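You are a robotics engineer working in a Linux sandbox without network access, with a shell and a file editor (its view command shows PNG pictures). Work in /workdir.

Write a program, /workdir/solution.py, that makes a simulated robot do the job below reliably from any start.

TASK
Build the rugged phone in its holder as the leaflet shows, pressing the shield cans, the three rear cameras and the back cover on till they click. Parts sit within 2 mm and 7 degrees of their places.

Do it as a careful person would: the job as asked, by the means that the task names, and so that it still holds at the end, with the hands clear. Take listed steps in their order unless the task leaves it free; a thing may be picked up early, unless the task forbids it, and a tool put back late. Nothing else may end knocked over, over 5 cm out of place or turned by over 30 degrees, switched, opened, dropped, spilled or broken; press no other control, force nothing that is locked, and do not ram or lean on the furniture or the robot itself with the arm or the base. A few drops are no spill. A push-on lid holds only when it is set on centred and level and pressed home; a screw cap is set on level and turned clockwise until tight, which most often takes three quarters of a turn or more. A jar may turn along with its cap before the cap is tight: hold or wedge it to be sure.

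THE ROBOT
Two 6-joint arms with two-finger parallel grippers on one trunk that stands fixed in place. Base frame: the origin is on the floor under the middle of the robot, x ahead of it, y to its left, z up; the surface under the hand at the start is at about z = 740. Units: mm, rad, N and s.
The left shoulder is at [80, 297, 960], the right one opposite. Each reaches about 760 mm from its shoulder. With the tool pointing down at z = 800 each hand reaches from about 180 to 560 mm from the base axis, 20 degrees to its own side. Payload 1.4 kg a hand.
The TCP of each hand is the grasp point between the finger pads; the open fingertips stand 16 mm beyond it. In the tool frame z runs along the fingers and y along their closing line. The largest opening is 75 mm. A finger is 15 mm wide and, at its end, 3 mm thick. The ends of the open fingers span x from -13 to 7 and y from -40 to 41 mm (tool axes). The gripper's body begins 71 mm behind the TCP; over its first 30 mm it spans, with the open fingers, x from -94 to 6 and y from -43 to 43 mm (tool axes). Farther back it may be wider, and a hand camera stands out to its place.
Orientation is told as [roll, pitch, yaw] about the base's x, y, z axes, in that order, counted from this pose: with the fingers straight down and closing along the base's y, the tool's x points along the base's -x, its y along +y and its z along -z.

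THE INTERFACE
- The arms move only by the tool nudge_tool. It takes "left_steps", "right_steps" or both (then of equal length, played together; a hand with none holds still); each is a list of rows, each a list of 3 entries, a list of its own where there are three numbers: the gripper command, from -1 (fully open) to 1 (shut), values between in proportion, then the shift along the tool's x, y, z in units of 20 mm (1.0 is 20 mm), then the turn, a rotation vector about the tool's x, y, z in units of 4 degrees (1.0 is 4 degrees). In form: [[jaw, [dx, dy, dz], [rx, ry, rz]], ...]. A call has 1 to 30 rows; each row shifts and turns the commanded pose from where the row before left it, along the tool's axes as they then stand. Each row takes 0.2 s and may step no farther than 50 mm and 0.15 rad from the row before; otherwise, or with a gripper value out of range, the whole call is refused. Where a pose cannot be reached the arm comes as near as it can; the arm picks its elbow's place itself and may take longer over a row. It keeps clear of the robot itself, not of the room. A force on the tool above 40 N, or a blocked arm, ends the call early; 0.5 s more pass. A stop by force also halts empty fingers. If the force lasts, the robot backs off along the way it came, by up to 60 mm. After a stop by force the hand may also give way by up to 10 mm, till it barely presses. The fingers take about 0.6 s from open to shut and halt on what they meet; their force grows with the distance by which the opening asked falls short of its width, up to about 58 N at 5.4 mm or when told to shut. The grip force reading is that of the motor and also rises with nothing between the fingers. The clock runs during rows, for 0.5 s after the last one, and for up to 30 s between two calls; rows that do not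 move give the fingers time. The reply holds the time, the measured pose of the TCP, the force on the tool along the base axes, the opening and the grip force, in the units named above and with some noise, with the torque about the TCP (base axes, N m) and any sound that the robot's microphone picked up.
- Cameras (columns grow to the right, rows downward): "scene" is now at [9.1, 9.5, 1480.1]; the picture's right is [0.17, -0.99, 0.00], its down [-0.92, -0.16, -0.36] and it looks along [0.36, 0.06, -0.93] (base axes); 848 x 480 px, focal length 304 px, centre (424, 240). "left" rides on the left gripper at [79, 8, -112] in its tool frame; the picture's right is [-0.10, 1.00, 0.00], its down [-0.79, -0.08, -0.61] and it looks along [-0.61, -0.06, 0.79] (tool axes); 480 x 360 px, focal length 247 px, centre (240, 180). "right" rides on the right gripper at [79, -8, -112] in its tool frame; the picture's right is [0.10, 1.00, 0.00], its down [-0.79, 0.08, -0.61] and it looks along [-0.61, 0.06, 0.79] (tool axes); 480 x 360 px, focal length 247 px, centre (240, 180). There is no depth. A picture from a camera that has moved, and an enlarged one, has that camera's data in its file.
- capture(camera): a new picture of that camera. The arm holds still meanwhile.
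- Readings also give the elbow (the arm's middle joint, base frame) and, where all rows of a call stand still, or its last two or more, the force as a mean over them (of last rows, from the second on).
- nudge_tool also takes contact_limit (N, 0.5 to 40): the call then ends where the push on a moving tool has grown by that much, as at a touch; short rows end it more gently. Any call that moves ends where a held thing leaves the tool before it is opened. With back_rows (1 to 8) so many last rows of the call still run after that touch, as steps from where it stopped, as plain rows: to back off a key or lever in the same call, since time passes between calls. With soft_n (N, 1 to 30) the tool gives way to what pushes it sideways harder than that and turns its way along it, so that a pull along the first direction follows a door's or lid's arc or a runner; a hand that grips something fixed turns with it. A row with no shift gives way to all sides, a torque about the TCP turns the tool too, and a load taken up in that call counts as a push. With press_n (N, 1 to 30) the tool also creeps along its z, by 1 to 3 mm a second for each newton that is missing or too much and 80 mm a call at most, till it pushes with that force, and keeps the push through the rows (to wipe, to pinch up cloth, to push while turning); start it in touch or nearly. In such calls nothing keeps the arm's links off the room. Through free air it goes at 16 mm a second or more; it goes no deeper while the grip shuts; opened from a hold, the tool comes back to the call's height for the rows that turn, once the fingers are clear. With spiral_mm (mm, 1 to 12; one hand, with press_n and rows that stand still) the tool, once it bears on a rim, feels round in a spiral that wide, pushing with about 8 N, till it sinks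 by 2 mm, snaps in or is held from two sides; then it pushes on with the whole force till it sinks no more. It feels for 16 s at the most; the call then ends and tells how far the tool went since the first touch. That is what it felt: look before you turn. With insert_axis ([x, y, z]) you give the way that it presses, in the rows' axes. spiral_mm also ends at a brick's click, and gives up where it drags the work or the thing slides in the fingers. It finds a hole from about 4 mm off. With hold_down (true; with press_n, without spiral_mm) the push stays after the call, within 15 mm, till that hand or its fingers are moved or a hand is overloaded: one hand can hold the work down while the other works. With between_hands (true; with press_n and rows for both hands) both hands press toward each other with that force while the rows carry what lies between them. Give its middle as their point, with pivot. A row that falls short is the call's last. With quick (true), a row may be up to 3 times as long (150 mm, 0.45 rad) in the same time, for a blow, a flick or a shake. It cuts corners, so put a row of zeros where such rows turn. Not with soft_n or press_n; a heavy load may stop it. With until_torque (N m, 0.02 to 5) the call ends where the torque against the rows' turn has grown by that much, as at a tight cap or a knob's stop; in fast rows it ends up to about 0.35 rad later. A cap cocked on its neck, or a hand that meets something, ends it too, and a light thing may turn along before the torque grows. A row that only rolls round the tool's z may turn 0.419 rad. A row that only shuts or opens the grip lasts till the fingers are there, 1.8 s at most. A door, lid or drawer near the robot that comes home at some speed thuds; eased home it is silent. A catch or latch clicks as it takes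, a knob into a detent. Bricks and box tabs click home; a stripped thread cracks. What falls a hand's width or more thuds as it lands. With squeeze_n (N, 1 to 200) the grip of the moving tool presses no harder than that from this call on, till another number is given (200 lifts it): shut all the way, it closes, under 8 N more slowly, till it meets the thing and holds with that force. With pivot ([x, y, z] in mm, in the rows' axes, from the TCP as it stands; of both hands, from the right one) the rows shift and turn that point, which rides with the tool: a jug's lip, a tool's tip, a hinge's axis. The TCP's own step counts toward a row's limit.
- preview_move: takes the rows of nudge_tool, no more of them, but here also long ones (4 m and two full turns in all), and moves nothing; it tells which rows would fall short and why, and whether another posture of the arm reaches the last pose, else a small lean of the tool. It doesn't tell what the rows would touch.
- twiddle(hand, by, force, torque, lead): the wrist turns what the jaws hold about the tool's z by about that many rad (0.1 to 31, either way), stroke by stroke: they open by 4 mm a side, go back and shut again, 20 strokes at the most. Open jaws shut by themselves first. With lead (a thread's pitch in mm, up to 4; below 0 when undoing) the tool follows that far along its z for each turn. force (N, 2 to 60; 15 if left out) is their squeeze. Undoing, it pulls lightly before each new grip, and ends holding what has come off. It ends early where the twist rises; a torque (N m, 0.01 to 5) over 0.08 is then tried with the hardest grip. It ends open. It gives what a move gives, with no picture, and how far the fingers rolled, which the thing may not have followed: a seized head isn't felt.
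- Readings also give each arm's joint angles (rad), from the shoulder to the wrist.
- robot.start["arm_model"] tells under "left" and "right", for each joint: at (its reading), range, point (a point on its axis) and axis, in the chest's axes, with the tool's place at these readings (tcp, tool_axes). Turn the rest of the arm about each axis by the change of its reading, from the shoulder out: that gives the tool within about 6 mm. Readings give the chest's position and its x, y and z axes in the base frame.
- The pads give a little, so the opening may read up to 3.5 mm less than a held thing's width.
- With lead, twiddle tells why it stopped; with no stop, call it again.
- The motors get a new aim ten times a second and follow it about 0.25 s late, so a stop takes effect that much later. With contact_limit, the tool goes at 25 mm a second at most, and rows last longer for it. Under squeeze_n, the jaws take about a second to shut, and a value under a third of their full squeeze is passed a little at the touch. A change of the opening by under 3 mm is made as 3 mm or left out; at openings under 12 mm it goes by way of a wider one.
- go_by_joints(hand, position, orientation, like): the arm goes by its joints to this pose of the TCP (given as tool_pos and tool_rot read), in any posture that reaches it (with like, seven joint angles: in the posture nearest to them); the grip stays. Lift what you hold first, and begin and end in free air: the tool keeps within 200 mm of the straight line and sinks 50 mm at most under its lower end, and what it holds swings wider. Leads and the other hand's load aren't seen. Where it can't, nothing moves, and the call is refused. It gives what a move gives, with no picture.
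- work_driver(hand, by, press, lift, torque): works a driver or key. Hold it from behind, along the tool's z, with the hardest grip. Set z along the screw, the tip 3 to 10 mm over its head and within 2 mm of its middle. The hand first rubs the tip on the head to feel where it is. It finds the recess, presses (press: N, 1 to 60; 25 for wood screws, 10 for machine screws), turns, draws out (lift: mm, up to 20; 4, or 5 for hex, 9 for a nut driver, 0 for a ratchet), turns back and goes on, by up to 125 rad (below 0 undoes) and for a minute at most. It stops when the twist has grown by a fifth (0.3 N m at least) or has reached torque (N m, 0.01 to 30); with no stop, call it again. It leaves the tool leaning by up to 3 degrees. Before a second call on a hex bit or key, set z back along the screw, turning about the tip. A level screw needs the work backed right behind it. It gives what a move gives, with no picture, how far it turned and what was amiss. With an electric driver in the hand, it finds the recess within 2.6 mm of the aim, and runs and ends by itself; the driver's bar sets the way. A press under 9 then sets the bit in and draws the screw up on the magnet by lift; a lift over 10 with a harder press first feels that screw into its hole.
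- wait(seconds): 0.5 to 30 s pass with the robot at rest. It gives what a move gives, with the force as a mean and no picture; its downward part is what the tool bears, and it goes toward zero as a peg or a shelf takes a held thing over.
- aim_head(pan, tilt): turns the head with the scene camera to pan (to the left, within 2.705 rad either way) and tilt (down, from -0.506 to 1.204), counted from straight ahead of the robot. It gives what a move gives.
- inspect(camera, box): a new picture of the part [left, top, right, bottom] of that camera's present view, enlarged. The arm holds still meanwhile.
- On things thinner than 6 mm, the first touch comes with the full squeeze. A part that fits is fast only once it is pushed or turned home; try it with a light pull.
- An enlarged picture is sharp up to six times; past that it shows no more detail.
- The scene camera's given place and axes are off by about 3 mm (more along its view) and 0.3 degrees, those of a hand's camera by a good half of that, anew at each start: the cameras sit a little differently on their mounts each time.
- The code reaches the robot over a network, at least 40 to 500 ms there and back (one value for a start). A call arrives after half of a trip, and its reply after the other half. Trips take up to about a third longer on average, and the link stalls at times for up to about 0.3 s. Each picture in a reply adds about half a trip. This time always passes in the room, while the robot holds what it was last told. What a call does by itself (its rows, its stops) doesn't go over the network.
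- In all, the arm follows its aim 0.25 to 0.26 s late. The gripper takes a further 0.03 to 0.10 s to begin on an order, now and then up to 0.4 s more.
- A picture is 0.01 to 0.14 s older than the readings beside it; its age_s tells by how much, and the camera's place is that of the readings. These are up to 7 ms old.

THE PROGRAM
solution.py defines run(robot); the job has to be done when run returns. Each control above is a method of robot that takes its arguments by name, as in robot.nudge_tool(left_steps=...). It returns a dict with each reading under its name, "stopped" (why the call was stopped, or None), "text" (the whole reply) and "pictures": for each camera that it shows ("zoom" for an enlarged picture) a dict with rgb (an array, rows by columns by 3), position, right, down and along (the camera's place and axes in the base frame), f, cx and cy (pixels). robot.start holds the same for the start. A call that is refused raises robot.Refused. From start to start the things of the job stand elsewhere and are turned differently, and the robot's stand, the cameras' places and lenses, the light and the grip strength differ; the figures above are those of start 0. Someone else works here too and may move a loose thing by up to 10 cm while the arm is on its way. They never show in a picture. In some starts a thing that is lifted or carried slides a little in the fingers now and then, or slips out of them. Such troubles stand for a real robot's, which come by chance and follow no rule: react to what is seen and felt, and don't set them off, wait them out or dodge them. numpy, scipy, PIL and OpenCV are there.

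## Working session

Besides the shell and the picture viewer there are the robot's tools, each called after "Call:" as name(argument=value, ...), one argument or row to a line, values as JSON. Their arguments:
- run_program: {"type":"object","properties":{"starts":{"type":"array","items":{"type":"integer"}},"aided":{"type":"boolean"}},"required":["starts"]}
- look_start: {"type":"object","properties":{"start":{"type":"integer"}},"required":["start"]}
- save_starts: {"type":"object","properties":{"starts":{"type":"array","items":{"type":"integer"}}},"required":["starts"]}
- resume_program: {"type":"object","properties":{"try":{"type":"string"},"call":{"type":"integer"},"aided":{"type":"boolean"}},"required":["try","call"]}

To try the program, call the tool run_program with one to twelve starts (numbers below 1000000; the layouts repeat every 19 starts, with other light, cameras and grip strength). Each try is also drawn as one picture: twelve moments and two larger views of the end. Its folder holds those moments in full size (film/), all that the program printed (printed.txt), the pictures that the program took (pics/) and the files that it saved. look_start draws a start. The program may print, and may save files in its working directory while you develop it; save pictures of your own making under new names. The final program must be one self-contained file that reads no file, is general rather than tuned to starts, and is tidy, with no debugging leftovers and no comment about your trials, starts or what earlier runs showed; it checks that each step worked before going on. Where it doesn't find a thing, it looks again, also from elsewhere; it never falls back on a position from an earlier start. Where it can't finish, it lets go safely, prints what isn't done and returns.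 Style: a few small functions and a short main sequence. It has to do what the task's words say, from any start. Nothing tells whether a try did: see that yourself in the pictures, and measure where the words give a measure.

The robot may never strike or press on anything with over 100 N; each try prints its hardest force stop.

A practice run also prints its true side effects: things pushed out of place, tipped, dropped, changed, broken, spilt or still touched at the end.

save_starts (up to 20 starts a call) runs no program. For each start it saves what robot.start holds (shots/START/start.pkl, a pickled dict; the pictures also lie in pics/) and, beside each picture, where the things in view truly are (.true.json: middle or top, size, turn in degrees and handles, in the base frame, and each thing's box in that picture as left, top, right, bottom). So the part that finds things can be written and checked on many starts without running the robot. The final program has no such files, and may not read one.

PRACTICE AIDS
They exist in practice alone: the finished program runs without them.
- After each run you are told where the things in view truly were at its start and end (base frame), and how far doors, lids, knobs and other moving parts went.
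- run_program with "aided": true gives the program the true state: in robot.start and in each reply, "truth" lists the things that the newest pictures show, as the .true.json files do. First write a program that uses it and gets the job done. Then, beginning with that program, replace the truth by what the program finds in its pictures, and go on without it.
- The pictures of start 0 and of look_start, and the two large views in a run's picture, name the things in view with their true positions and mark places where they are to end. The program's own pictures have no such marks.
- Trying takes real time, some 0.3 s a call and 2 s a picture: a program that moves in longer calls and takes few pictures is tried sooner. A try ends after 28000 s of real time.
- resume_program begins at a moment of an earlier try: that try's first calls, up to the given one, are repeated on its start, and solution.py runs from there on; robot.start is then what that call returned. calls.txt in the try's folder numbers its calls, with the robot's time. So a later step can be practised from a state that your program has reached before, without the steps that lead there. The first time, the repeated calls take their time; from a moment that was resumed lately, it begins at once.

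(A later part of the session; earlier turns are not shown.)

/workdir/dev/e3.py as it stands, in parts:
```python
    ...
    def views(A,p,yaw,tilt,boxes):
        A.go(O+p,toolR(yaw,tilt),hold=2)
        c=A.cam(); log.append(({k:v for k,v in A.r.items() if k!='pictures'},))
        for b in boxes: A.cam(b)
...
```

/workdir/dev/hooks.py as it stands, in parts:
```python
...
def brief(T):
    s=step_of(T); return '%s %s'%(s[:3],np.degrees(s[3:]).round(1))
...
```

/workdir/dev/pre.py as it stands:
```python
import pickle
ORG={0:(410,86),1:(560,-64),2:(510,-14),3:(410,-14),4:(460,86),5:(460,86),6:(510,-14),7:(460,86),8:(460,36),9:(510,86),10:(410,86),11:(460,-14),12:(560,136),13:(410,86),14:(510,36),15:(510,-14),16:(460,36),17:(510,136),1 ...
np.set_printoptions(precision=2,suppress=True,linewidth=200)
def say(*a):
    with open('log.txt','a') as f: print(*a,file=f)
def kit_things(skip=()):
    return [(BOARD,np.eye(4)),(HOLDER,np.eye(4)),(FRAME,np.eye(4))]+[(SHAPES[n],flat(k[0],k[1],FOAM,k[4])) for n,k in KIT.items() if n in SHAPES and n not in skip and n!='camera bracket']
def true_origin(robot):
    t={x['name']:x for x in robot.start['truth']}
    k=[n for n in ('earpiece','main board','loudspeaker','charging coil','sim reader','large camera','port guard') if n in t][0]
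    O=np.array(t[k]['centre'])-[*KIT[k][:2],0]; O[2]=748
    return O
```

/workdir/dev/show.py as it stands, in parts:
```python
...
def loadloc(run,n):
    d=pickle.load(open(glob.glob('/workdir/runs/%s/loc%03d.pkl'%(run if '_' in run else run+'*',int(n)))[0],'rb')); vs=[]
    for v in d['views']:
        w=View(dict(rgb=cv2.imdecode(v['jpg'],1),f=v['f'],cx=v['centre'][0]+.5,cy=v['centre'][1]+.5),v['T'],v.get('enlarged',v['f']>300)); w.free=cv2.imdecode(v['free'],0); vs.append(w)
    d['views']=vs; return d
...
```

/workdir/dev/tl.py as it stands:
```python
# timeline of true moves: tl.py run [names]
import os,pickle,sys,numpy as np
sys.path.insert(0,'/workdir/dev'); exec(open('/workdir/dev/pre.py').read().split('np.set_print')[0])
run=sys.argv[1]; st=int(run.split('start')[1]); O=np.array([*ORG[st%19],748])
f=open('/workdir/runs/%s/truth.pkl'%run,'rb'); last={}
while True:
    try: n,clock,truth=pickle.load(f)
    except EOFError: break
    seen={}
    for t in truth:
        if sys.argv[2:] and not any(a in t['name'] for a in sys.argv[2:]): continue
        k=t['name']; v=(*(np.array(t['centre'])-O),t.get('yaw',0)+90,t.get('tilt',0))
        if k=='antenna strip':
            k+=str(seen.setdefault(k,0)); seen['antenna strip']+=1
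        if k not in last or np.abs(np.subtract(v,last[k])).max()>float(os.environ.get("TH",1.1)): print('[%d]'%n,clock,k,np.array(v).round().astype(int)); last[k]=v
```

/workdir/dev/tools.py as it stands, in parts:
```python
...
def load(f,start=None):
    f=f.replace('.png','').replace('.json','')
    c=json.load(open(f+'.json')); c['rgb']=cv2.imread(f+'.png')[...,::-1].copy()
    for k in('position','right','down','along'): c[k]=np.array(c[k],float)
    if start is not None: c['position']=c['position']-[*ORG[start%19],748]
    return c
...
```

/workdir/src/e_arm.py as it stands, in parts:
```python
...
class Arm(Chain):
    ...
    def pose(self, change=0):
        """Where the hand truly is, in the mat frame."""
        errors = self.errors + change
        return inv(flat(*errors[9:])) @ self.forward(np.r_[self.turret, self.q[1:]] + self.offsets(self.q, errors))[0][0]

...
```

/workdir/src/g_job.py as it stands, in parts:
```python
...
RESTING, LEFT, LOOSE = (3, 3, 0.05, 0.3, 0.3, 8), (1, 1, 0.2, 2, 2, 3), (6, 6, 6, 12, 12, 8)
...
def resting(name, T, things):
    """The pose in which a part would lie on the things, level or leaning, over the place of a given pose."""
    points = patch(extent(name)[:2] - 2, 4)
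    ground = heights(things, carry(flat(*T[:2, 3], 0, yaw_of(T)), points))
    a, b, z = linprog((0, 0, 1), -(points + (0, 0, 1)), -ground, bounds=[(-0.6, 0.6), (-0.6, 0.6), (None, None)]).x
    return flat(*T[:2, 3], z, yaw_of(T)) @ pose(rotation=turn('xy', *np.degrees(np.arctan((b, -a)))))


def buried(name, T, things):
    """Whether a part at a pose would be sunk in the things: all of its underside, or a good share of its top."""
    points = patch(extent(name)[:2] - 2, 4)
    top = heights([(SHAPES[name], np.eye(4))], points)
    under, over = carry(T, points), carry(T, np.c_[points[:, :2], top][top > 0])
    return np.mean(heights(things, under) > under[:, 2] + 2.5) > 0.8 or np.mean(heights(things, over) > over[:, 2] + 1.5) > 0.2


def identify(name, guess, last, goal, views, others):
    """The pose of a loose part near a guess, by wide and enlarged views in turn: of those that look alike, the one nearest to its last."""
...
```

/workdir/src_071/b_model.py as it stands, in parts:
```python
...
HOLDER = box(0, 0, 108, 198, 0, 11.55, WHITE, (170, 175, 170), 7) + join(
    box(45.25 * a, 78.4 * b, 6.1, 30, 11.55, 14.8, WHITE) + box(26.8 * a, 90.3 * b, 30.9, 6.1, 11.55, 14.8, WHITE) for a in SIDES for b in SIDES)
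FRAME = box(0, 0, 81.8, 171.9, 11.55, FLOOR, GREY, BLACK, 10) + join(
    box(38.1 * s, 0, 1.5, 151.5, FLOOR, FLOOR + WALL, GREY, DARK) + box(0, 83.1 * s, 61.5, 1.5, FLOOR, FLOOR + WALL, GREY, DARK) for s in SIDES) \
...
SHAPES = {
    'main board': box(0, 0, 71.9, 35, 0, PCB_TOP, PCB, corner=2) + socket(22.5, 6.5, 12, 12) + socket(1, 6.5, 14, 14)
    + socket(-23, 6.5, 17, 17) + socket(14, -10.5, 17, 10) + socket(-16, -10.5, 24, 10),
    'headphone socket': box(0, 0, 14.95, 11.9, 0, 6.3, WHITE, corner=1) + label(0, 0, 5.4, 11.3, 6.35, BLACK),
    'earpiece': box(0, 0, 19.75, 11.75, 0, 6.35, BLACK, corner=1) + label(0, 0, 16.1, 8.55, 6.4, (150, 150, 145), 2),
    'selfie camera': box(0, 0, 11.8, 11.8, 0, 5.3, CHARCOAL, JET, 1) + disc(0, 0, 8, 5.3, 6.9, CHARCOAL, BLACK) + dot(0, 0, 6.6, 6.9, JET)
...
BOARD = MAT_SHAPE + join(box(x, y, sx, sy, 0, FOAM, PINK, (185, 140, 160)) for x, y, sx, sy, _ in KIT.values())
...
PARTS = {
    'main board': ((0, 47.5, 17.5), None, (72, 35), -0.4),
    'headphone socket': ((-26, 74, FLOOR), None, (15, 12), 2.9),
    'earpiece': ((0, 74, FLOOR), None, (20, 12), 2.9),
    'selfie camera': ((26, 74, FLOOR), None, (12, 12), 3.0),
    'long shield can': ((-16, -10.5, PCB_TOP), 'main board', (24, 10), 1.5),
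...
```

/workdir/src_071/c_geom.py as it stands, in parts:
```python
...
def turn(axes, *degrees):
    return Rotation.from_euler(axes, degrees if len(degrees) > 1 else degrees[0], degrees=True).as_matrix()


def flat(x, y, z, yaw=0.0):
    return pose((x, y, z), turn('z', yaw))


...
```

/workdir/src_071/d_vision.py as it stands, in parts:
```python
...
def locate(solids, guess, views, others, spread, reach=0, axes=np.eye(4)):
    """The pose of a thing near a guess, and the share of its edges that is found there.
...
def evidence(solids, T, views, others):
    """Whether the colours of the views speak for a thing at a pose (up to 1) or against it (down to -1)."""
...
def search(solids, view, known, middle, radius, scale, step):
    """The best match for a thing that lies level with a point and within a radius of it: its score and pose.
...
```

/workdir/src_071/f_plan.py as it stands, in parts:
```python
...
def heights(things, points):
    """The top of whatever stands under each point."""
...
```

```bash
cd /workdir; sed -n '/^charging coil/,/DONE charging/p' runs/071_start139/log.txt | grep -v settle | cut -c1-170; python3 dev/tl.py 071_start139 coil; echo; sed -n '/^charging coil/,/DONE charging/p' runs/071_start145/log.txt | grep -v 'settle\|in hand 0' | cut -c1-170;  python3 dev/tl.py 071_start145 coil
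```

```text
charging coil right 30 15 cost 4.9 [8 5]  clock 1277.1
[147][148]    see [0.9  0.88] 0.81 [-0.2   0.32  0.01] [ 0.1 -0.3 -0.1] ev 0.53
[149][150]    see [0.92 0.91] 0.83 [ 0.19 -0.09  0.01] [ 0.   0.  -0.1] ev 0.5
  gripped 40.1 of 41.6 in hand [-0.72  0.57 -0.28] [0.31 0.05 0.07]
[151]    in hand 0.81 [1.36 0.03 0.2 ] [-0.1  0.1 -4.4]
[152]    in hand 0.78 [1.47 0.04 0.36] [-0.4 -2.5 -4.6]
  down 0 rim 3.0 1.7 [0.82 0.73] [1.79 0.62 2.21] [ 0.1 -0.5 -0.3] F [4.1 2.4 2.3]  width 40.1
[153]    in hand 0.79 [1.46 0.03 0.39] [-0.4 -2.5 -4.6]
  down 1 rim 3.0 1.7 [0.82 0.73] [1.67 0.42 2.29] [-0.  -0.6 -0.3] F [-0.1 -0.3  2.6]  width 40.1
[154]    in hand 0.77 [1.49 0.04 0.4 ] [-0.4 -2.5 -4.6]
  down 2 rim 3.0 1.7 [0.82 0.73] [1.65 0.93 2.39] [ 0.1 -0.7 -0.1] F [-5.2 -2.6  0.8]  width 40.1
[155]    in hand 0.74 [1.39 0.01 0.33] [-0.2  0.6 -4.5]
  down 3 rim 3.0 1.7 [0.83 0.73] [0.81 0.49 3.72] [ 0.7 -0.   0. ] F [-5.6 -3.6  1.4]  width 40.1
[156]    in hand 0.62 [ 1.46 -0.    0.12] [-0.2  1.  -4.3]
  down 4 rim 3.0 1.7 [0.82 0.72] [ 0.51 -0.12  4.11] [ 0.1 -0.3 -0.1] F [-3.1 -0.4  1.3]  width 40.1
[157]    in hand 0.33 [-0.14  0.05  0.23] [-0.   1.3 -0.1]
  down 5 rim 3.0 1.7 [0.82 0.72] [1.11 0.73 2.77] [ 0.8 -0.1  0.2] F [-4.1 -3.1  1.1]  width 40.1
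[158]    in hand 0.73 [1.46 0.01 0.16] [-0.3  1.4 -4.4]
  down 6 rim 3.0 1.7 [0.81 0.71] [-0.12 -0.04  4.12] [-0.1 -0.3 -0.1] F [-4.3 -1.8  0.8]  width 40.1
FAILED charging coil the charging coil does not seat [('left', 47.0), ('right', 40.1)] True
  laying aside charging coil inf [-180.  220.    0.]
  released [0. 0. 0.] [0.2 0.1 0.4] -0.5
[159][160][161][162][163][164]   examined charging coil [0.78 0.39 0.77 0.39] [ 1.39 -8.02 24.87] -3.4 lean 3.7 evidence 0.56 
AGAIN charging coil [1.39 1.98 2.47] [-0.2  3.7 -3.4]
charging coil right 60 25 cost 6.1 [5 5]  clock 1411.1
[165][166]    see [0.82 0.7 ] 0.74 [ 0.06 -0.25 -0.01] [0.  0.2 0.1] ev 0.58
[167][168]    see [0.81 0.69] 0.8 [ 0.05  0.11 -0.  ] [ 0.1 -0.   0.1] ev 0.52
[169][170]    see [0.82 0.69] 0.8 [ 0.01 -0.01 -0.  ] [-0. -0. -0.] ev 0.52
  gripped 40.3 of 41.6 in hand [ 0.13  0.33 -0.44] [-0.11 -0.01 -0.  ]
[171]    in hand 0.69 [-1.38  0.09  0.75] [0.  0.3 0.4]
[172]    in hand 0.75 [-1.36  0.08  0.73] [-0.   0.4  0.4]
  down 0 rim 3.0 1.7 [0.86 0.68] [0.51 0.3  0.2 ] [0.3 0.  0. ] F [-0.8 -0.4  2.8]  width 40.4
  released [0. 0. 0.] [ 0.72 -0.24  0.36] -0.3
[173]    see [0.86 0.69] 0.8 [-0.2   0.51  0.06] [ 0.3 -0.   0.1] ev 0.56
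  left [0.31 0.81 0.06] [ 0.3 -0.   0.1]
DONE charging coil 2326
[0] None charging coil [-122 -170   10    0    0]
[150] None charging coil [  1 -10  37  -4   0]
[151] None charging coil [ 3 -8 27 -5  3]
[154] None charging coil [ 2 -9 29 -4  0]
[156] None charging coil [ 3 -8 28 -4  4]
[157] None charging coil [ 2 -9 29 -4  1]
[158] None charging coil [ 2 -8 27 -3  4]
[170] None charging coil [ -1 -12  32   0   1]
[171] None charging coil [  1 -10  25   0   0]

charging coil left 330 20 cost 5.11 [5 5]  clock 1978.0
[252][253]    see [0.88 0.88] 0.78 [-0.45  0.4  -0.01] [ 0.2 -0.1  1.1] ev 0.59
[254][255]    see [0.86 0.85] 0.74 [-0.04 -0.07 -0.  ] [ 0.1 -0.   0. ] ev 0.5
[256][257]    see [0.86 0.84] 0.77 [0.16 0.27 0.  ] [ 0.  -0.  -0.1] ev 0.5
  gripped 40.2 of 41.6 in hand [-0.03  0.37 -0.4 ] [ 0.18 -0.15  0.03]
  down 0 rim 3.0 1.7 [0.76 0.72] [ 1.02 -1.32  3.77] [-0.6 -0.1  0.1] F [-1.5  0.7  1.7]  width 40.2
  down 1 rim 3.0 1.7 [0.76 0.72] [ 1.19 -1.38  3.73] [-0.6 -0.3 -0. ] F [ 3.2 -1.3  2. ]  width 40.2
  down 2 rim 3.0 1.7 [0.76 0.71] [ 1.13 -0.59  3.75] [-0.5 -0.1 -0.1] F [ 0.9 -1.3  2.4]  width 40.2
  down 3 rim 3.0 1.7 [0.77 0.74] [ 1.21 -0.69  3.65] [-0.5 -0.2 -0.1] F [-0.6 -0.1  2.7]  width 40.2
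  down 4 rim 3.0 1.7 [0.75 0.72] [ 1.31 -1.41  3.82] [-0.7 -0.2 -0.1] F [-2.7  1.4  2. ]  width 40.2
  down 5 rim 3.0 1.7 [0.77 0.73] [ 1.03 -1.12  3.69] [-0.6 -0.2  0.1] F [ 1.4 -0.6  1.6]  width 40.2
  down 6 rim 3.0 1.7 [0.74 0.7 ] [ 1.49 -2.43  1.88] [-0.6 -0.3 -0.1] F [1.3 0.3 1.1]  width 40.2
  down 7 rim 3.0 1.7 [0.76 0.72] [ 1.13 -1.08  3.66] [-0.4 -0.3 -0.1] F [ 0.5 -0.5  1.4]  width 40.2
  down 8 rim 3.0 1.7 [0.75 0.72] [ 1.48 -1.35  3.71] [-0.4 -0.4 -0.1] F [-4.6  1.5  1.1]  width 40.2
  down 9 rim 3.0 1.7 [0.76 0.72] [ 0.65 -1.3   3.62] [-0.4 -0.2 -0. ] F [-4.   1.4  2.1]  width 40.2
  down 10 rim 3.0 1.7 [0.75 0.72] [ 0.4  -0.52  3.66] [-0.1 -0.2 -0.1] F [-3.4  1.6  0.6]  width 40.2
  down 11 rim 3.0 1.7 [0.76 0.73] [-1.16 -1.1   3.47] [-0.3  0.1 -0. ] F [-3.8 -0.1  0.9]  width 40.2
FAILED charging coil the charging coil does not seat [('left', 40.2), ('right', 74.9)] True
  laying aside charging coil 9.169719312871315 [-160.  240.    0.]
  down 0 rim 0.0 1.7 [0.99 0.99] [ 0.13  0.49 -0.35] [ 0.1  0.2 -0.2] F [-0.5  0.1  2.4]  width 40.2
  released [0. 0. 0.] [1.15 0.39 0.18] -0.4
[273][274][275][276][277]   examined charging coil [0.79 0.35 0.79 0.35] [-159.46  240.94   -0.44] 93.5 lean 0.4 evidence 0.4 
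[278]   level 0.84 [-159.61  240.97   -0.04] 93.4
AGAIN charging coil [-159.61  250.97  -22.44] [-0.   0.1 93.4]
charging coil left 0 20 cost 5.17 [5 5]  clock 2188.2
[279][280]    see [0.98 0.98] 0.81 [ 0.33  0.09 -0.01] [ 0.1 -0.5  0.1] ev 0.67
[281][282]    see [0.98 0.97] 0.8 [0.06 0.4  0.01] [-0.  -0.   0.2] ev 0.63
  gripped 40.6 of 41.6 in hand [-0.22  1.11 -0.33] [ 0.18 -0.14  0.28]
  down 0 rim 3.0 1.7 [0.74 0.66] [-0.08  0.36  0.03] [-0.   0.1 -0.1] F [-3.8  2.   0.4]  width 40.6
  released [0. 0. 0.] [-0.06  0.03 -0.1 ] -0.1
[285]    see [0.74 0.69] 0.76 [-0.07  0.06  0.  ] [ 0.1 -0.1  0. ] ev 0.54
  left [-0.15  0.42  0.  ] [ 0.1 -0.1 -0.1]
DONE charging coil 2919
[0] None charging coil [-122 -170   10    0    0]
[257] None charging coil [ -1 -11  37   4   0]
[258] None charging coil [  2 -12  29   4   1]
[264] None charging coil [  3 -13  27   4   3]
[265] None charging coil [  3 -12  29   4   0]
[269] None charging coil [  0 -12  29   4   1]
[270] None charging coil [-159  240    9   94    1]
[271] None charging coil [-159  241    3   93    0]
[282] None charging coil [ 0 -9 38  0  0]
[283] None charging coil [  0 -10  25   0   0]
```

```bash
cd /workdir; sed -n '/^charging coil/,/FAILED charging/p' runs/071_start145/log.txt | sed -n '/gripped/,$p' | grep -v 'in hand 0' | cut -c1-100 | head -40; python3 - <<'E'
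import glob,re,numpy as np,collections
c=collections.Counter(); 
for r in glob.glob('/workdir/runs/07[01]_start1*'):
    name=None
    for l in open(r+'/log.txt'):
        m=re.match(r'([a-z ]+) (left|right) (\d+) (-?\d+) cost',l)
        if m: name=m[1]
        m=re.search(r'down (\d+) rim',l)
        if m: c[name,min(int(m[1]),4)]+=1
for n in dict.fromkeys(k[0] for k in c): print('%-20s'%n,[c[n,k] for k in range(5)])
E
```

```text
  gripped 40.2 of 41.6 in hand [-0.03  0.37 -0.4 ] [ 0.18 -0.15  0.03]
    settle 0 [-1.41 -1.39  5.19]
    settle 1 [-0.23 -0.22  0.54]
  down 0 rim 3.0 1.7 [0.76 0.72] [ 1.02 -1.32  3.77] [-0.6 -0.1  0.1] F [-1.5  0.7  1.7]  width 40.2
    settle 0 [ 1.52 -0.6  -2.72]
    settle 1 [ 2.45 -0.36  1.6 ]
    settle 2 [-0.   -1.48  0.35]
    settle 3 [1.1  0.02 0.41]
  down 1 rim 3.0 1.7 [0.76 0.72] [ 1.19 -1.38  3.73] [-0.6 -0.3 -0. ] F [ 3.2 -1.3  2. ]  width 40.2
    settle 0 [ 1.68 -0.58 -2.75]
    settle 1 [-0.23 -0.44  0.54]
  down 2 rim 3.0 1.7 [0.76 0.71] [ 1.13 -0.59  3.75] [-0.5 -0.1 -0.1] F [ 0.9 -1.3  2.4]  width 40.2
    settle 0 [ 1.25  0.07 -2.74]
    settle 1 [ 0.32 -0.33  1.21]
  down 3 rim 3.0 1.7 [0.77 0.74] [ 1.21 -0.69  3.65] [-0.5 -0.2 -0.1] F [-0.6 -0.1  2.7]  width 40.2
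    settle 0 [ 1.36  0.02 -2.83]
    settle 1 [ 0.95 -0.29  0.31]
  down 4 rim 3.0 1.7 [0.75 0.72] [ 1.31 -1.41  3.82] [-0.7 -0.2 -0.1] F [-2.7  1.4  2. ]  width 40.2
    settle 0 [ 1.8  -0.54 -2.66]
    settle 1 [-1.53 -0.43 -0.65]
    settle 2 [ 0.43 -0.68  0.31]
  down 5 rim 3.0 1.7 [0.77 0.73] [ 1.03 -1.12  3.69] [-0.6 -0.2  0.1] F [ 1.4 -0.6  1.6]  width 40.2
    settle 0 [ 1.42 -0.43 -2.79]
    settle 1 [1.54 0.15 1.35]
    settle 2 [ 0.08 -0.61  0.58]
  down 6 rim 3.0 1.7 [0.74 0.7 ] [ 1.49 -2.43  1.88] [-0.6 -0.3 -0.1] F [1.3 0.3 1.1]  width 40.2
    settle 0 [ 2.46 -1.34 -4.6 ]
    settle 1 [-0.05 -0.72  0.7 ]
  down 7 rim 3.0 1.7 [0.76 0.72] [ 1.13 -1.08  3.66] [-0.4 -0.3 -0.1] F [ 0.5 -0.5  1.4]  width 40.2
    settle 0 [ 1.49 -0.37 -2.82]
    settle 1 [ 0.3  -0.14  0.65]
  down 8 rim 3.0 1.7 [0.75 0.72] [ 1.48 -1.35  3.71] [-0.4 -0.4 -0.1] F [-4.6  1.5  1.1]  width 40.2
    settle 0 [ 1.92 -0.43 -2.77]
    settle 1 [-0.55 -0.66  0.43]
  down 9 rim 3.0 1.7 [0.76 0.72] [ 0.65 -1.3   3.62] [-0.4 -0.2 -0. ] F [-4.   1.4  2.1]  width 40.2
    settle 0 [ 1.19 -0.79 -2.86]
    settle 1 [ 0.41 -1.14  1.58]
    settle 2 [-1.19 -1.48  0.31]
    settle 3 [ 0.35 -1.3  -0.41]
  down 10 rim 3.0 1.7 [0.75 0.72] [ 0.4  -0.52  3.66] [-0.1 -0.2 -0.1] F [-3.4  1.6  0.6]  width 40.
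main board           [24, 10, 4, 2, 0]
headphone socket     [26, 1, 0, 0, 0]
earpiece             [24, 3, 0, 0, 0]
selfie camera        [24, 2, 2, 2, 5]
long shield can      [24, 0, 0, 0, 0]
short shield can     [25, 4, 0, 0, 0]
large camera         [24, 1, 1, 0, 0]
medium camera        [24, 5, 2, 1, 0]
small camera         [24, 1, 1, 1, 1]
camera bracket       [33, 4, 1, 0, 0]
loudspeaker          [23, 2, 1, 0, 0]
vibration motor      [22, 3, 1, 1, 0]
sim reader           [26, 1, 0, 0, 0]
charge port board    [24, 9, 4, 2, 10]
port guard           [24, 3, 1, 1, 0]
far antenna strip    [34, 6, 1, 0, 0]
near antenna strip   [23, 2, 1, 1, 0]
battery              [22, 1, 1, 1, 0]
charging coil        [30, 9, 9, 9, 39]
back cover           [28, 1, 0, 0, 0]
```

```bash
cd /workdir; cat dev/tl.py; for p in "068_start114 battery" "068_start116 port" "068_start123 selfie" "070_start135 battery" "071_start145 port" "071_start145 antenna" "070_start134 antenna" "068_start118 guard" "055_start40 battery" "056_start77 battery" "056_start74 port"; do echo "== $p"; set -- $p; grep -n 'left the tool' runs/$1/log.txt | grep -v FAILED | head -0; python3 dev/tl.py $1 $2 | awk '{printf "%s", $0; printf (NR%2?" | ":"\n")}' | sed 's/None//g; s/  */ /g'| head -9; echo; done
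```

```text
# timeline of true moves: tl.py run [names]
import os,pickle,sys,numpy as np
sys.path.insert(0,'/workdir/dev'); exec(open('/workdir/dev/pre.py').read().split('np.set_print')[0])
run=sys.argv[1]; st=int(run.split('start')[1]); O=np.array([*ORG[st%19],748])
f=open('/workdir/runs/%s/truth.pkl'%run,'rb'); last={}
while True:
    try: n,clock,truth=pickle.load(f)
    except EOFError: break
    seen={}
    for t in truth:
        if sys.argv[2:] and not any(a in t['name'] for a in sys.argv[2:]): continue
        k=t['name']; v=(*(np.array(t['centre'])-O),t.get('yaw',0)+90,t.get('tilt',0))
        if k=='antenna strip':
            k+=str(seen.setdefault(k,0)); seen['antenna strip']+=1
        if k not in last or np.abs(np.subtract(v,last[k])).max()>float(os.environ.get("TH",1.1)): print('[%d]'%n,clock,k,np.array(v).round().astype(int)); last[k]=v
== 068_start114 battery
[0] flat battery [ 13 -168 12 0 0] | [104] flat battery [ 12 -172 12 0 0]
[114] flat battery [ 0 -6 35 0 1] | [114] flat battery [-1 -9 21 0 1]
[114] flat battery [ 0 -9 19 0 0] | 
== 068_start116 port
[0] charge port board [-127 -255 10 0 0] | [0] port guard [-127 -315 11 0 0]
[91] charge port board [ -26 -118 2 1 0] | [109] charge port board [ -1 -76 36 0 1]
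[109] charge port board [ 0 -75 20 0 0] | [114] port guard [ 2 -77 38 0 0]
[114] port guard [ -1 -75 22 0 0] | [170] port guard [ 1 -74 22 1 0]

== 068_start123 selfie
[0] selfie camera [ 43 275 11 0 0] | [31] selfie camera [26 76 28 0 0]
[31] selfie camera [25 74 19 0 0] | [60] selfie camera [27 74 28 0 4]
[60] selfie camera [26 74 19 0 4] | [60] selfie camera [26 74 19 0 0]

== 070_start135 battery
[0] flat battery [ 13 -168 12 0 0] | [96] flat battery [ 10 -99 20 0 27]
[115] flat battery [ -4 -11 32 0 1] | [115] flat battery [ 0 -8 19 0 0]

== 071_start145 port
[0] charge port board [-127 -255 10 0 0] | [0] port guard [-127 -315 11 0 0]
[118] charge port board [ -62 -156 2 4 0] | [134] charge port board [ -63 -154 2 3 0]
[136] charge port board [ 1 -76 38 0 0] | [137] charge port board [ 0 -76 29 0 0]
[138] charge port board [ 0 -75 20 0 0] | [146] port guard [-181 -262 10 -60 1]
[147] port guard [-181 -261 3 -60 1] | [153] port guard [ 0 -77 37 0 2]
[154] port guard [ 0 -75 22 0 0] | 
== 071_start145 antenna
[0] antenna strip0 [ -12 -315 11 0 0] | [0] antenna strip1 [ -57 -315 11 0 0]
[158] antenna strip0 [ -60 -181 10 0 0] | [159] antenna strip0 [ -60 -180 3 0 0]
[163] antenna strip0 [32 12 30 0 3] | [164] antenna strip0 [33 14 19 0 2]
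[165] antenna strip0 [33 14 19 0 0] | [168] antenna strip1 [-140 -220 11 75 0]
[169] antenna strip1 [-141 -220 3 75 0] | [171] antenna strip1 [ -50 -253 3 76 0]
[217] antenna strip1 [ -51 -254 3 78 0] | [232] antenna strip1 [-34 -33 31 0 1]
[233] antenna strip1 [-33 -34 19 0 0] | 
== 070_start134 antenna
[0] antenna strip0 [ -12 -315 11 0 0] | [0] antenna strip1 [ -57 -315 11 0 0]
[92] antenna strip0 [33 12 28 0 1] | [92] antenna strip0 [34 14 19 0 0]
[92] antenna strip0 [32 14 19 0 56] | 
== 068_start118 guard
[0] port guard [-127 -315 11 0 0] | [74] port guard [ 5 -75 39 0 1]
[74] port guard [ 3 -74 26 0 0] | [74] port guard [ 1 -74 22 0 1]
[74] port guard [ 1 -88 19 -1 17] | [98] port guard [ 1 -91 18 0 4]
[98] port guard [ 1 -92 18 0 1] | [98] port guard [ 1 -95 18 0 32]

== 055_start40 battery
[0] flat battery [ 13 -168 12 0 0] | [98] flat battery [ 1 -9 19 0 0]

== 056_start77 battery
[0] flat battery [ 13 -168 12 0 0] | [109] flat battery [ 8 -127 15 -2 6]
[123] flat battery [ -2 -11 32 0 1] | [123] flat battery [ 0 -9 19 0 0]

== 056_start74 port
[0] charge port board [-127 -255 10 0 0] | [0] port guard [-127 -315 11 0 0]
[86] charge port board [ -77 -166 9 17 17] | 
```

```bash
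cd /workdir; cat dev/t62.py; cat dev/show.py | head -40; S=1 python3 dev/show.py 071_start146 81 -w -p 2>&1 | tail -3
```

```text
# regression of identify() on the examinations of drop runs and real mishaps
exec(open('/workdir/dev/show.py').read().split("if __name__")[0]); import re; cv2.setNumThreads(1); VERBOSE=False
src=open('/workdir/src/g_job.py').read(); code=src[src.index('def resting'):src.index('def find(bench')]
for old,new in zip(sys.argv[2::2],sys.argv[3::2]):
    assert old in code,old
    code=code.replace(old,new)
code=code.replace("    needed = ","    LAST[:]=share,evidence(solids,T,close,others),buried(name,T,others),np.linalg.norm(carry(T,(0,0,extent(name)[2]/2))-P)\n    needed = "); LAST=[]; ALL=[]
exec(code)
rows=[]
for d in sorted(glob.glob('/workdir/runs/05[78]*'))+["/workdir/runs/056_start74"]+sorted(glob.glob("/workdir/runs/059*")):
    f=open(d+'/truth.pkl','rb'); R=[]; O=np.array([*ORG[int(d.split('start')[1])%19],748]); seen=set()
    while True:
        try: R.append(pickle.load(f))
        except EOFError: break
    for l in open(d+'/log.txt'):
        m=re.search(r'\[(\d+)\]   examined ([a-z ]+) \[',l)
        if not m or m[2]=='back cover' or (d[-11:-8]=='059' and (int(m[1])<13 or len(seen)>3 or 'antenna' in m[2])): continue
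        n=int(m[1]); t=[t for k,_,T in R if k<n-3 for t in T if t['name'].endswith(m[2])]
        if not t: continue
        t=t[-1]
        g=loadloc(d.split('/')[-1],n-4)['guess']; key=(m[2],*(g[:3,3]/3).round())
        if key not in seen: rows.append((d.split('/')[-1],n,m[2],np.array(t['centre'])-O,t['yaw']+90,t.get('tilt',0),g))
        seen.add(key)
out=Counter(); bad=[]; t0=time.time()
for run,n,name,p,yaw,tilt,g in rows[int(sys.argv[1])::2]:
    d=loadloc(run,n); near=np.linalg.norm((g[:3,3]-p)[:2])<20 and g[2,3]<35 and tilt<60
    P=p
    try: T=identify(name,g,g@pose((9,0,0)),pose(PARTS[name][0]) if not PARTS[name][1] else pose(PARTS["main board"][0])@pose(PARTS[name][0]),d['views'],d['others'])
    except Lost: T=None
    ok=T is not None and np.linalg.norm(carry(T,(0,0,extent(name)[2]/2))-p)<3 and abs((yaw_of(T)-yaw+180)%360-180)<6 and abs(lean_of(T)-tilt)<5
    k='ok' if ok else 'WRONG' if T is not None else 'MISS' if near else 'rejected'; out[name[-7:],k]+=1
    ALL.append((run,n,name,k,*LAST))
    if k.isupper(): bad.append(str(np.array(LAST))+'%s %s:%d %s t%d g%s %s'%(k,run[1:].replace('_start','/'),n,name[-7:],tilt,(g[:3,3]-p).round(),'' if T is None else '%s %d %d'%((T[:3,3]-p).round(),yaw_of(T)-yaw,lean_of(T))))
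print(dict(out),round((time.time()-t0)/sum(out.values()),1),'s each'); print(*bad,sep='\n')
pickle.dump(ALL,open('/tmp/id%s.pkl'%sys.argv[1],'wb'))
# usage: show.py run n1 n2 ... : draws the located part in the saved views
import os
exec(open('/workdir/dev/lib.py').read())
def loadloc(run,n):
    d=pickle.load(open(glob.glob('/workdir/runs/%s/loc%03d.pkl'%(run if '_' in run else run+'*',int(n)))[0],'rb')); vs=[]
    for v in d['views']:
        w=View(dict(rgb=cv2.imdecode(v['jpg'],1),f=v['f'],cx=v['centre'][0]+.5,cy=v['centre'][1]+.5),v['T'],v.get('enlarged',v['f']>300)); w.free=cv2.imdecode(v['free'],0); vs.append(w)
    d['views']=vs; return d
if __name__=='__main__':
    ims=[]; a=sys.argv[2:]; wide='-w' in a; plain='-p' in a; env='-e' in a
    for n in [x for x in a if x[0]!='-']:
        d=loadloc(sys.argv[1],n)
        for v in d['views'] if wide else d['views'][-1:]:
            es=[] if plain else [Edges(v,[(SHAPES[d['name'][0]],d['T'])],d['others'])]+([Edges(v,d['others'],[(SHAPES[d['name'][0]],d['T'])])] if env else [])
            im=draw(v,es,s=float(os.environ.get('S',560))/v.rgb.shape[1]); cv2.putText(im,'%s %s %.2f'%(n,d['name'][0],d.get('share',0)),(5,18),0,.6,(0,255,255),2); ims.append(im)
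    sheet(ims,min(len(ims),2 if len(ims)<5 else 3),'/workdir/v/a.png')
```

```bash
cd /workdir; S=480 python3 dev/show.py 071_start146 85 -w; ls runs/071_start146/loc08*
```

```text
runs/071_start146/loc080.pkl
runs/071_start146/loc081.pkl
runs/071_start146/loc082.pkl
runs/071_start146/loc083.pkl
runs/071_start146/loc084.pkl
runs/071_start146/loc085.pkl
runs/071_start146/loc086.pkl
runs/071_start146/loc087.pkl
runs/071_start146/loc088.pkl
runs/071_start146/loc089.pkl
```

View /workdir/v/a.png

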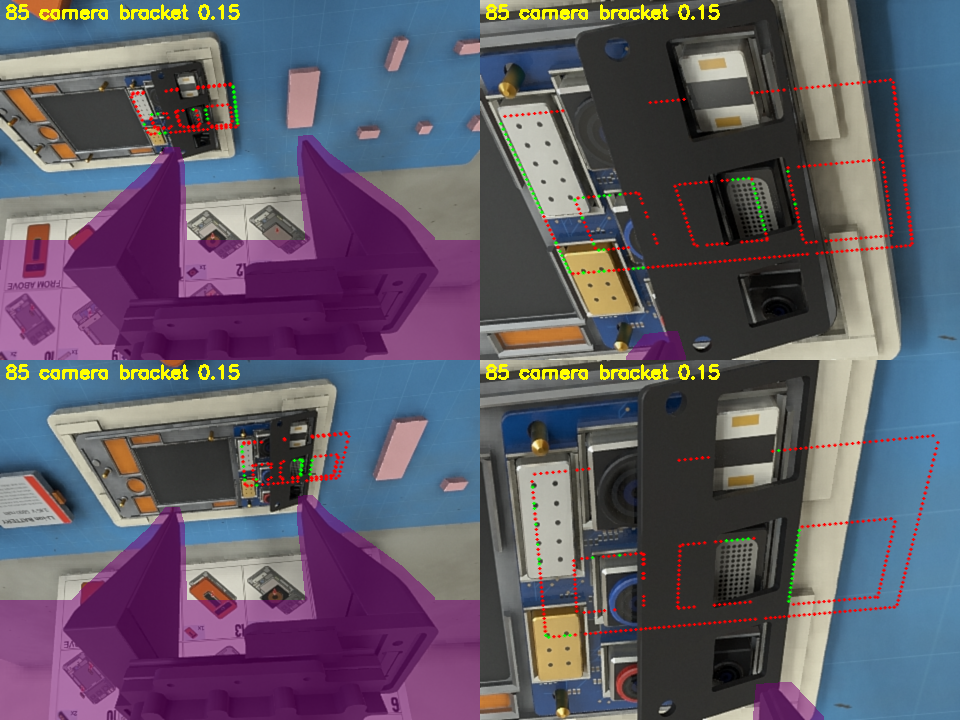

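```bash
cd /workdir; export OMP_NUM_THREADS=1 OPENBLAS_NUM_THREADS=1; cat > dev/t81.py <<'E'
exec(open('/workdir/dev/show.py').read().split("if __name__")[0])
d=loadloc('071_start146',81); name='camera bracket'; solids=SHAPES[name]; views=d['views']; close=views[1::2]; others=d['others']
s=pickle.load(open('/workdir/runs/071_start146/loc080.pkl','rb'))
v=loadloc('071_start146',80)['views'][0]
score,T=search(solids,v,s['others'],*s['args']); ray=T[:3,3]-v.T[:3,3]
guess=pose(ray/ray[2]*max(heights(others,T[None,:3,3])[0],0))@T
print('guess',brief(guess))
starts=[guess@pose(rotation=turn('xy',*lean)) for lean in ((0,0),(20,0),(-20,0),(0,9),(0,-9))]+[resting(name,guess@flat(0,0,0,yaw),others) for yaw in (0,-20,20)]
for T in starts:
  for yaw in (0,180):
    F,sh=locate(solids,T@flat(0,0,0,yaw),close,others,LOOSE,15); print(brief(T),yaw,'->',brief(F),round(sh,2),round(evidence(solids,F,close,others),2),buried(name,F,others))
tr=flat(-7,69,26,-3)@pose(rotation=turn('x',-22))@pose((0,0,-2.75))
F,sh=locate(solids,tr,views,others,LOOSE); print('truth',brief(F),sh,evidence(solids,F,close,others),buried(name,F,others), brief(resting(name,F,others)))
E
python3 dev/t81.py
```

```text
guess [-9.67 70.5  21.83] [0. 0. 0.]
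[-9.67 70.5  21.83] [0. 0. 0.] 0 -> [-5.23 68.27 20.01] [-0.8 -2.5 -0.1] 0.39 0.63 False
[-9.67 70.5  21.83] [0. 0. 0.] 180 -> [-15.09  68.91  17.45] [ -5.6  -0.8 179.5] 0.31 0.31 False
[-9.67 70.5  21.83] [20.  0.  0.] 0 -> [-8.64 67.97 24.28] [16.2 -1.3  0.3] 0.44 0.59 False
[-9.67 70.5  21.83] [20.  0.  0.] 180 -> [-12.18  69.17  19.76] [  -0.8   24.5 -177.7] 0.54 0.29 False
[-9.67 70.5  21.83] [-20.   0.   0.] 0 -> [-5.5  69.74 17.59] [-18.5   0.4   0.7] 0.52 0.76 False
[-9.67 70.5  21.83] [-20.   0.   0.] 180 -> [-5.46 69.62 17.49] [  -1.2  -26.3 -177.2] 0.45 0.5 False
[-9.67 70.5  21.83] [0. 9. 0.] 0 -> [-11.66  64.85  27.47] [-5.1  8.8  0.3] 0.25 0.47 False
[-9.67 70.5  21.83] [0. 9. 0.] 180 -> [-9.03 78.86 21.36] [ 10.3   9.1 178.6] 0.21 -0.03 False
[-9.67 70.5  21.83] [ 0. -9.  0.] 0 -> [-9.47 66.9  25.4 ] [ 5.9 -2.5  0. ] 0.42 0.51 False
[-9.67 70.5  21.83] [ 0. -9.  0.] 180 -> [-3.03 65.89 30.33] [-23.8 -17.2 175.3] 0.29 0.3 False
[-9.67 70.5  24.54] [-17.2   0.1   0. ] 0 -> [-5.74 68.52 23.21] [-21.6  -5.2  -2. ] 0.8 0.79 False
[-9.67 70.5  24.54] [-17.2   0.1   0. ] 180 -> [-5.73 68.52 23.13] [ -8.   33.3 174.7] 0.5 0.45 False
[-9.67 70.5  24.54] [-15.5  -1.5 -20.4] 0 -> [-10.06  69.07  23.9 ] [-13.9  -0.9 -20.1] 0.13 0.32 False
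[-9.67 70.5  24.54] [-15.5  -1.5 -20.4] 180 -> [-6.59 69.33 23.65] [ -0.6  19.2 159.8] 0.14 0.17 False
[-9.67 70.5  24.37] [-16.2   3.   20.6] 0 -> [-10.09  75.22  26.18] [-16.9   2.9  19.4] 0.09 0.22 False
[-9.67 70.5  24.37] [-16.2   3.   20.6] 180 -> [-6.33 60.93 22.72] [  -4.6  -27.1 -157. ] 0.1 0.28 False
truth [-5.76 68.49 23.27] [-21.6  -5.2  -2.1] 0.6688741721854304 0.7947116514499054 False [-5.76 68.49 24.85] [-17.1  -0.6  -1.2]
```

```bash
cd /workdir; export OMP_NUM_THREADS=1 OPENBLAS_NUM_THREADS=1; cat >> dev/t81.py <<'E'
print('dump guess',brief(d['guess']),len(d['views']),d['spread'],[brief(loadloc('071_start146',n)['guess'])+' %.2f'%loadloc('071_start146',n)['share'] for n in range(81,86)])
try: print(brief(identify(name,guess,flat(-160,240,0,90),pose(PARTS[name][0]),views,others)))
except Lost as e: print(e)
E
python3 dev/t81.py | tail -4
```

```text
truth [-5.76 68.49 23.27] [-21.6  -5.2  -2.1] 0.6688741721854304 0.7947116514499054 False [-5.76 68.49 24.85] [-17.1  -0.6  -1.2]
dump guess [-9.67 70.5  21.83] [0. 0. 0.] 2 (1, 1, 0.2, 2, 2, 3) ['[-9.67 70.5  21.83] [0. 0. 0.] 0.08', '[-10.13  70.8   21.81] [-1.1  0.2  0.2] 0.19', '[-10.13  70.8   21.81] [-0.7  1.  90.2] 0.13', '[-10.13  70.8   21.81] [  -0.3   -1.7 -179.8] 0.20', '[-10.13  70.8   21.81] [ -1.   -0.7 -89.8] 0.15']
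   examined camera bracket [0.67 0.13 0.49 0.15] [-5.76 68.49 23.27] -1.1 lean 22.2 evidence 0.79 
[-5.76 68.49 23.27] [-21.6  -5.2  -2.1]
```

```bash
cd /workdir; export OMP_NUM_THREADS=1 OPENBLAS_NUM_THREADS=1; diff -r src src_071 && echo same; cat > dev/t81.py <<'E'
exec(open('/workdir/dev/show.py').read().split("if __name__")[0])
d=loadloc('071_start146',81); name='camera bracket'; solids=SHAPES[name]; views=loadloc('071_start146',82)['views']; close=views[1::2]
print(len(d['views']),[v.enlarged for v in d['views']],[v.enlarged for v in views])
allS=[BOARD,HOLDER,FRAME,*SHAPES.values()]
others=[(next(S for S in allS if np.shape(S)==s.shape and np.allclose(S,s,atol=1e-3)),T) for s,T in d['others']]
guess=d['guess']; print(brief(d['T']))
starts=[guess@pose(rotation=turn('xy',*lean)) for lean in ((0,0),(20,0),(-20,0),(0,9),(0,-9))]+[resting(name,guess@flat(0,0,0,yaw),others) for yaw in (0,-20,20)]
print(evidence(solids,d['T'],close,others),buried(name,d['T'],others))
for T in starts:
  for yaw in (0,180):
    F,sh=locate(solids,T@flat(0,0,0,yaw),close,others,LOOSE,15); print(brief(T),yaw,'->',brief(F),round(sh,2),round(evidence(solids,F,close,others),2),buried(name,F,others))
E
python3 dev/t81.py
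```

```text
same
2 [True, True] [False, True, False, True]
[-10.13  70.8   21.81] [-1.1  0.2  0.2]
0.4861824354644065 False
[-9.67 70.5  21.83] [0. 0. 0.] 0 -> [ 2.56 70.26 13.09] [-1.  -1.9 -0. ] 0.35 0.59 True
[-9.67 70.5  21.83] [0. 0. 0.] 180 -> [  7.35  75.14 -10.2 ] [  0.   0. 180.] 0.0 0.0 True
[-9.67 70.5  21.83] [20.  0.  0.] 0 -> [-2.7  70.71 14.05] [14.3 -5.8 -0.3] 0.38 0.68 True
[-9.67 70.5  21.83] [20.  0.  0.] 180 -> [-3.7  72.55  7.88] [   2.    24.5 -178. ] 0.79 0.56 True
[-9.67 70.5  21.83] [-20.   0.   0.] 0 -> [ 10.18  75.93 -13.11] [-20.   0.   0.] 0.0 0.0 True
[-9.67 70.5  21.83] [-20.   0.   0.] 180 -> [ 3.77 73.22  2.07] [ -0.   31.3 177.3] 0.0 0.0 True
[-9.67 70.5  21.83] [0. 9. 0.] 0 -> [ 2.24 70.22 13.32] [-7.3 -1.3  0.1] 0.44 0.65 True
[-9.67 70.5  21.83] [0. 9. 0.] 180 -> [-8.45 79.16 20.28] [ 10.3   8.6 178.7] 0.21 0.05 False
[-9.67 70.5  21.83] [ 0. -9.  0.] 0 -> [ 6.89 72.7  -2.73] [ 0. -9.  0.] 0.0 0.0 True
[-9.67 70.5  21.83] [ 0. -9.  0.] 180 -> [12.03 71.6  -2.88] [-14.1  -0.  179.4] 0.0 0.0 True
[-9.67 70.5  24.54] [-17.2   0.1   0. ] 0 -> [ 7.21 72.95  0.44] [-17.2   0.1   0. ] 0.0 0.0 True
[-9.67 70.5  24.54] [-17.2   0.1   0. ] 180 -> [ 6.88 72.36  1.37] [  -0.2  -26.9 -178. ] 0.0 0.0 True
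[-9.67 70.5  24.54] [-15.5  -1.5 -20.4] 0 -> [-10.59  68.55  25.34] [-13.4   0.9 -18.3] 0.14 0.39 False
[-9.67 70.5  24.54] [-15.5  -1.5 -20.4] 180 -> [-5.92 69.66 22.66] [ -1.6  20.3 159.2] 0.12 0.23 False
[-9.67 70.5  24.37] [-16.2   3.   20.6] 0 -> [-11.29  74.47  28.62] [-15.8   3.9  20. ] 0.08 0.28 False
[-9.67 70.5  24.37] [-16.2   3.   20.6] 180 -> [ 6.34 63.49  9.88] [  -3.5  -25.8 -159. ] 0.28 0.0 True
```

```bash
cd /workdir; export OMP_NUM_THREADS=1 OPENBLAS_NUM_THREADS=1; sed -i 's#+sorted(glob.glob("/workdir/runs/059\*")):#+sorted(glob.glob("/workdir/runs/059*"))+sorted(glob.glob("/workdir/runs/0[67][801]_start1??")):#; s#(d\[-11:-8\]==.059. and (int(m\[1\])<13#(d.split("/")[-1][:3]>="059" and (int(m[1])<(13 if "059" in d else 40)#' dev/t62.py; grep -n 'glob\|>="059"' dev/t62.py | cut -c1-250; (python3 dev/t62.py 0 > /tmp/a0.txt 2>&1 &  python3 dev/t62.py 1 > /tmp/a1.txt 2>&1; wait); cat /tmp/a0.txt /tmp/a1.txt | cut -c1-400
```

```text
10:for d in sorted(glob.glob('/workdir/runs/05[78]*'))+["/workdir/runs/056_start74"]+sorted(glob.glob("/workdir/runs/059*"))+sorted(glob.glob("/workdir/runs/0[67][801]_start1??")):
17:        if not m or m[2]=='back cover' or (d.split("/")[-1][:3]>="059" and (int(m[1])<(13 if "059" in d else 40) or len(seen)>3 or 'antenna' in m[2])): continue
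{('bracket', 'ok'): 16, ('n board', 'ok'): 10, ('t board', 'rejected'): 28, ('t guard', 'rejected'): 10, ('ng coil', 'ok'): 12, ('ng coil', 'WRONG'): 1, ('t board', 'ok'): 15, ('t guard', 'ok'): 4, ('battery', 'ok'): 6, ('bracket', 'rejected'): 5, ('n board', 'rejected'): 2, ('t board', 'MISS'): 1, ('bracket', 'WRONG'): 1, ('eld can', 'ok'): 1, (' socket', 'rejected'): 1, (' camera', 'ok'): 2, (' 
[0.73 0.66 0.   0.55]WRONG 57/17:212 ng coil t12 g[  5.   0. -12.] [-0. -0. -2.] -178 11
[0.27 0.22 0.   5.36]MISS 58/4:53 t board t16 g[-1. 10. -1.] 
[0.54 0.54 0.   0.54]WRONG 59/81:21 bracket t0 g[-1. -0. -3.] [ 1.  0. -3.] 0 5
[0.65 0.46 0.   0.41]WRONG 70/126:89  reader t0 g[ 1.  0. -3.] [-0. -0. -3.] -179 0
[0.19 0.54 0.   3.51]MISS 71/146:85 bracket t22 g[-3.  2. -4.] 
{('n board', 'ok'): 11, ('bracket', 'ok'): 16, ('t board', 'rejected'): 31, ('t guard', 'rejected'): 8, ('battery', 'ok'): 4, ('ng coil', 'rejected'): 1, ('t guard', 'ok'): 6, ('battery', 'WRONG'): 1, ('ng coil', 'ok'): 9, ('t guard', 'WRONG'): 2, ('bracket', 'rejected'): 8, ('t board', 'ok'): 12, ('t board', 'MISS'): 1, (' camera', 'ok'): 1, (' socket', 'rejected'): 2, ('eld can', 'ok'): 1, (' re
[ 0.52  0.44  0.   10.48]WRONG 57/4:185 battery t26 g[11. -2. -3.] [  0.  -6. -10.] 177 26
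[0.76 0.44 0.   0.96]WRONG 57/6:186 t guard t18 g[-0.  1. -1.] [-0.  0. -3.] 0 9
[0.67 0.51 0.   2.26]WRONG 57/8:129 t guard t17 g[ 2.  4. 31.] [-0. -2. -2.] 0 0
[0.35 0.3  0.   1.35]MISS 58/4:80 t board t26 g[  3.   3. -13.] 
[0.61 0.73 0.   3.06]WRONG 71/139:88 speaker t0 g[ 0.  0. -4.] [-2.  2. -5.] 4 14
```

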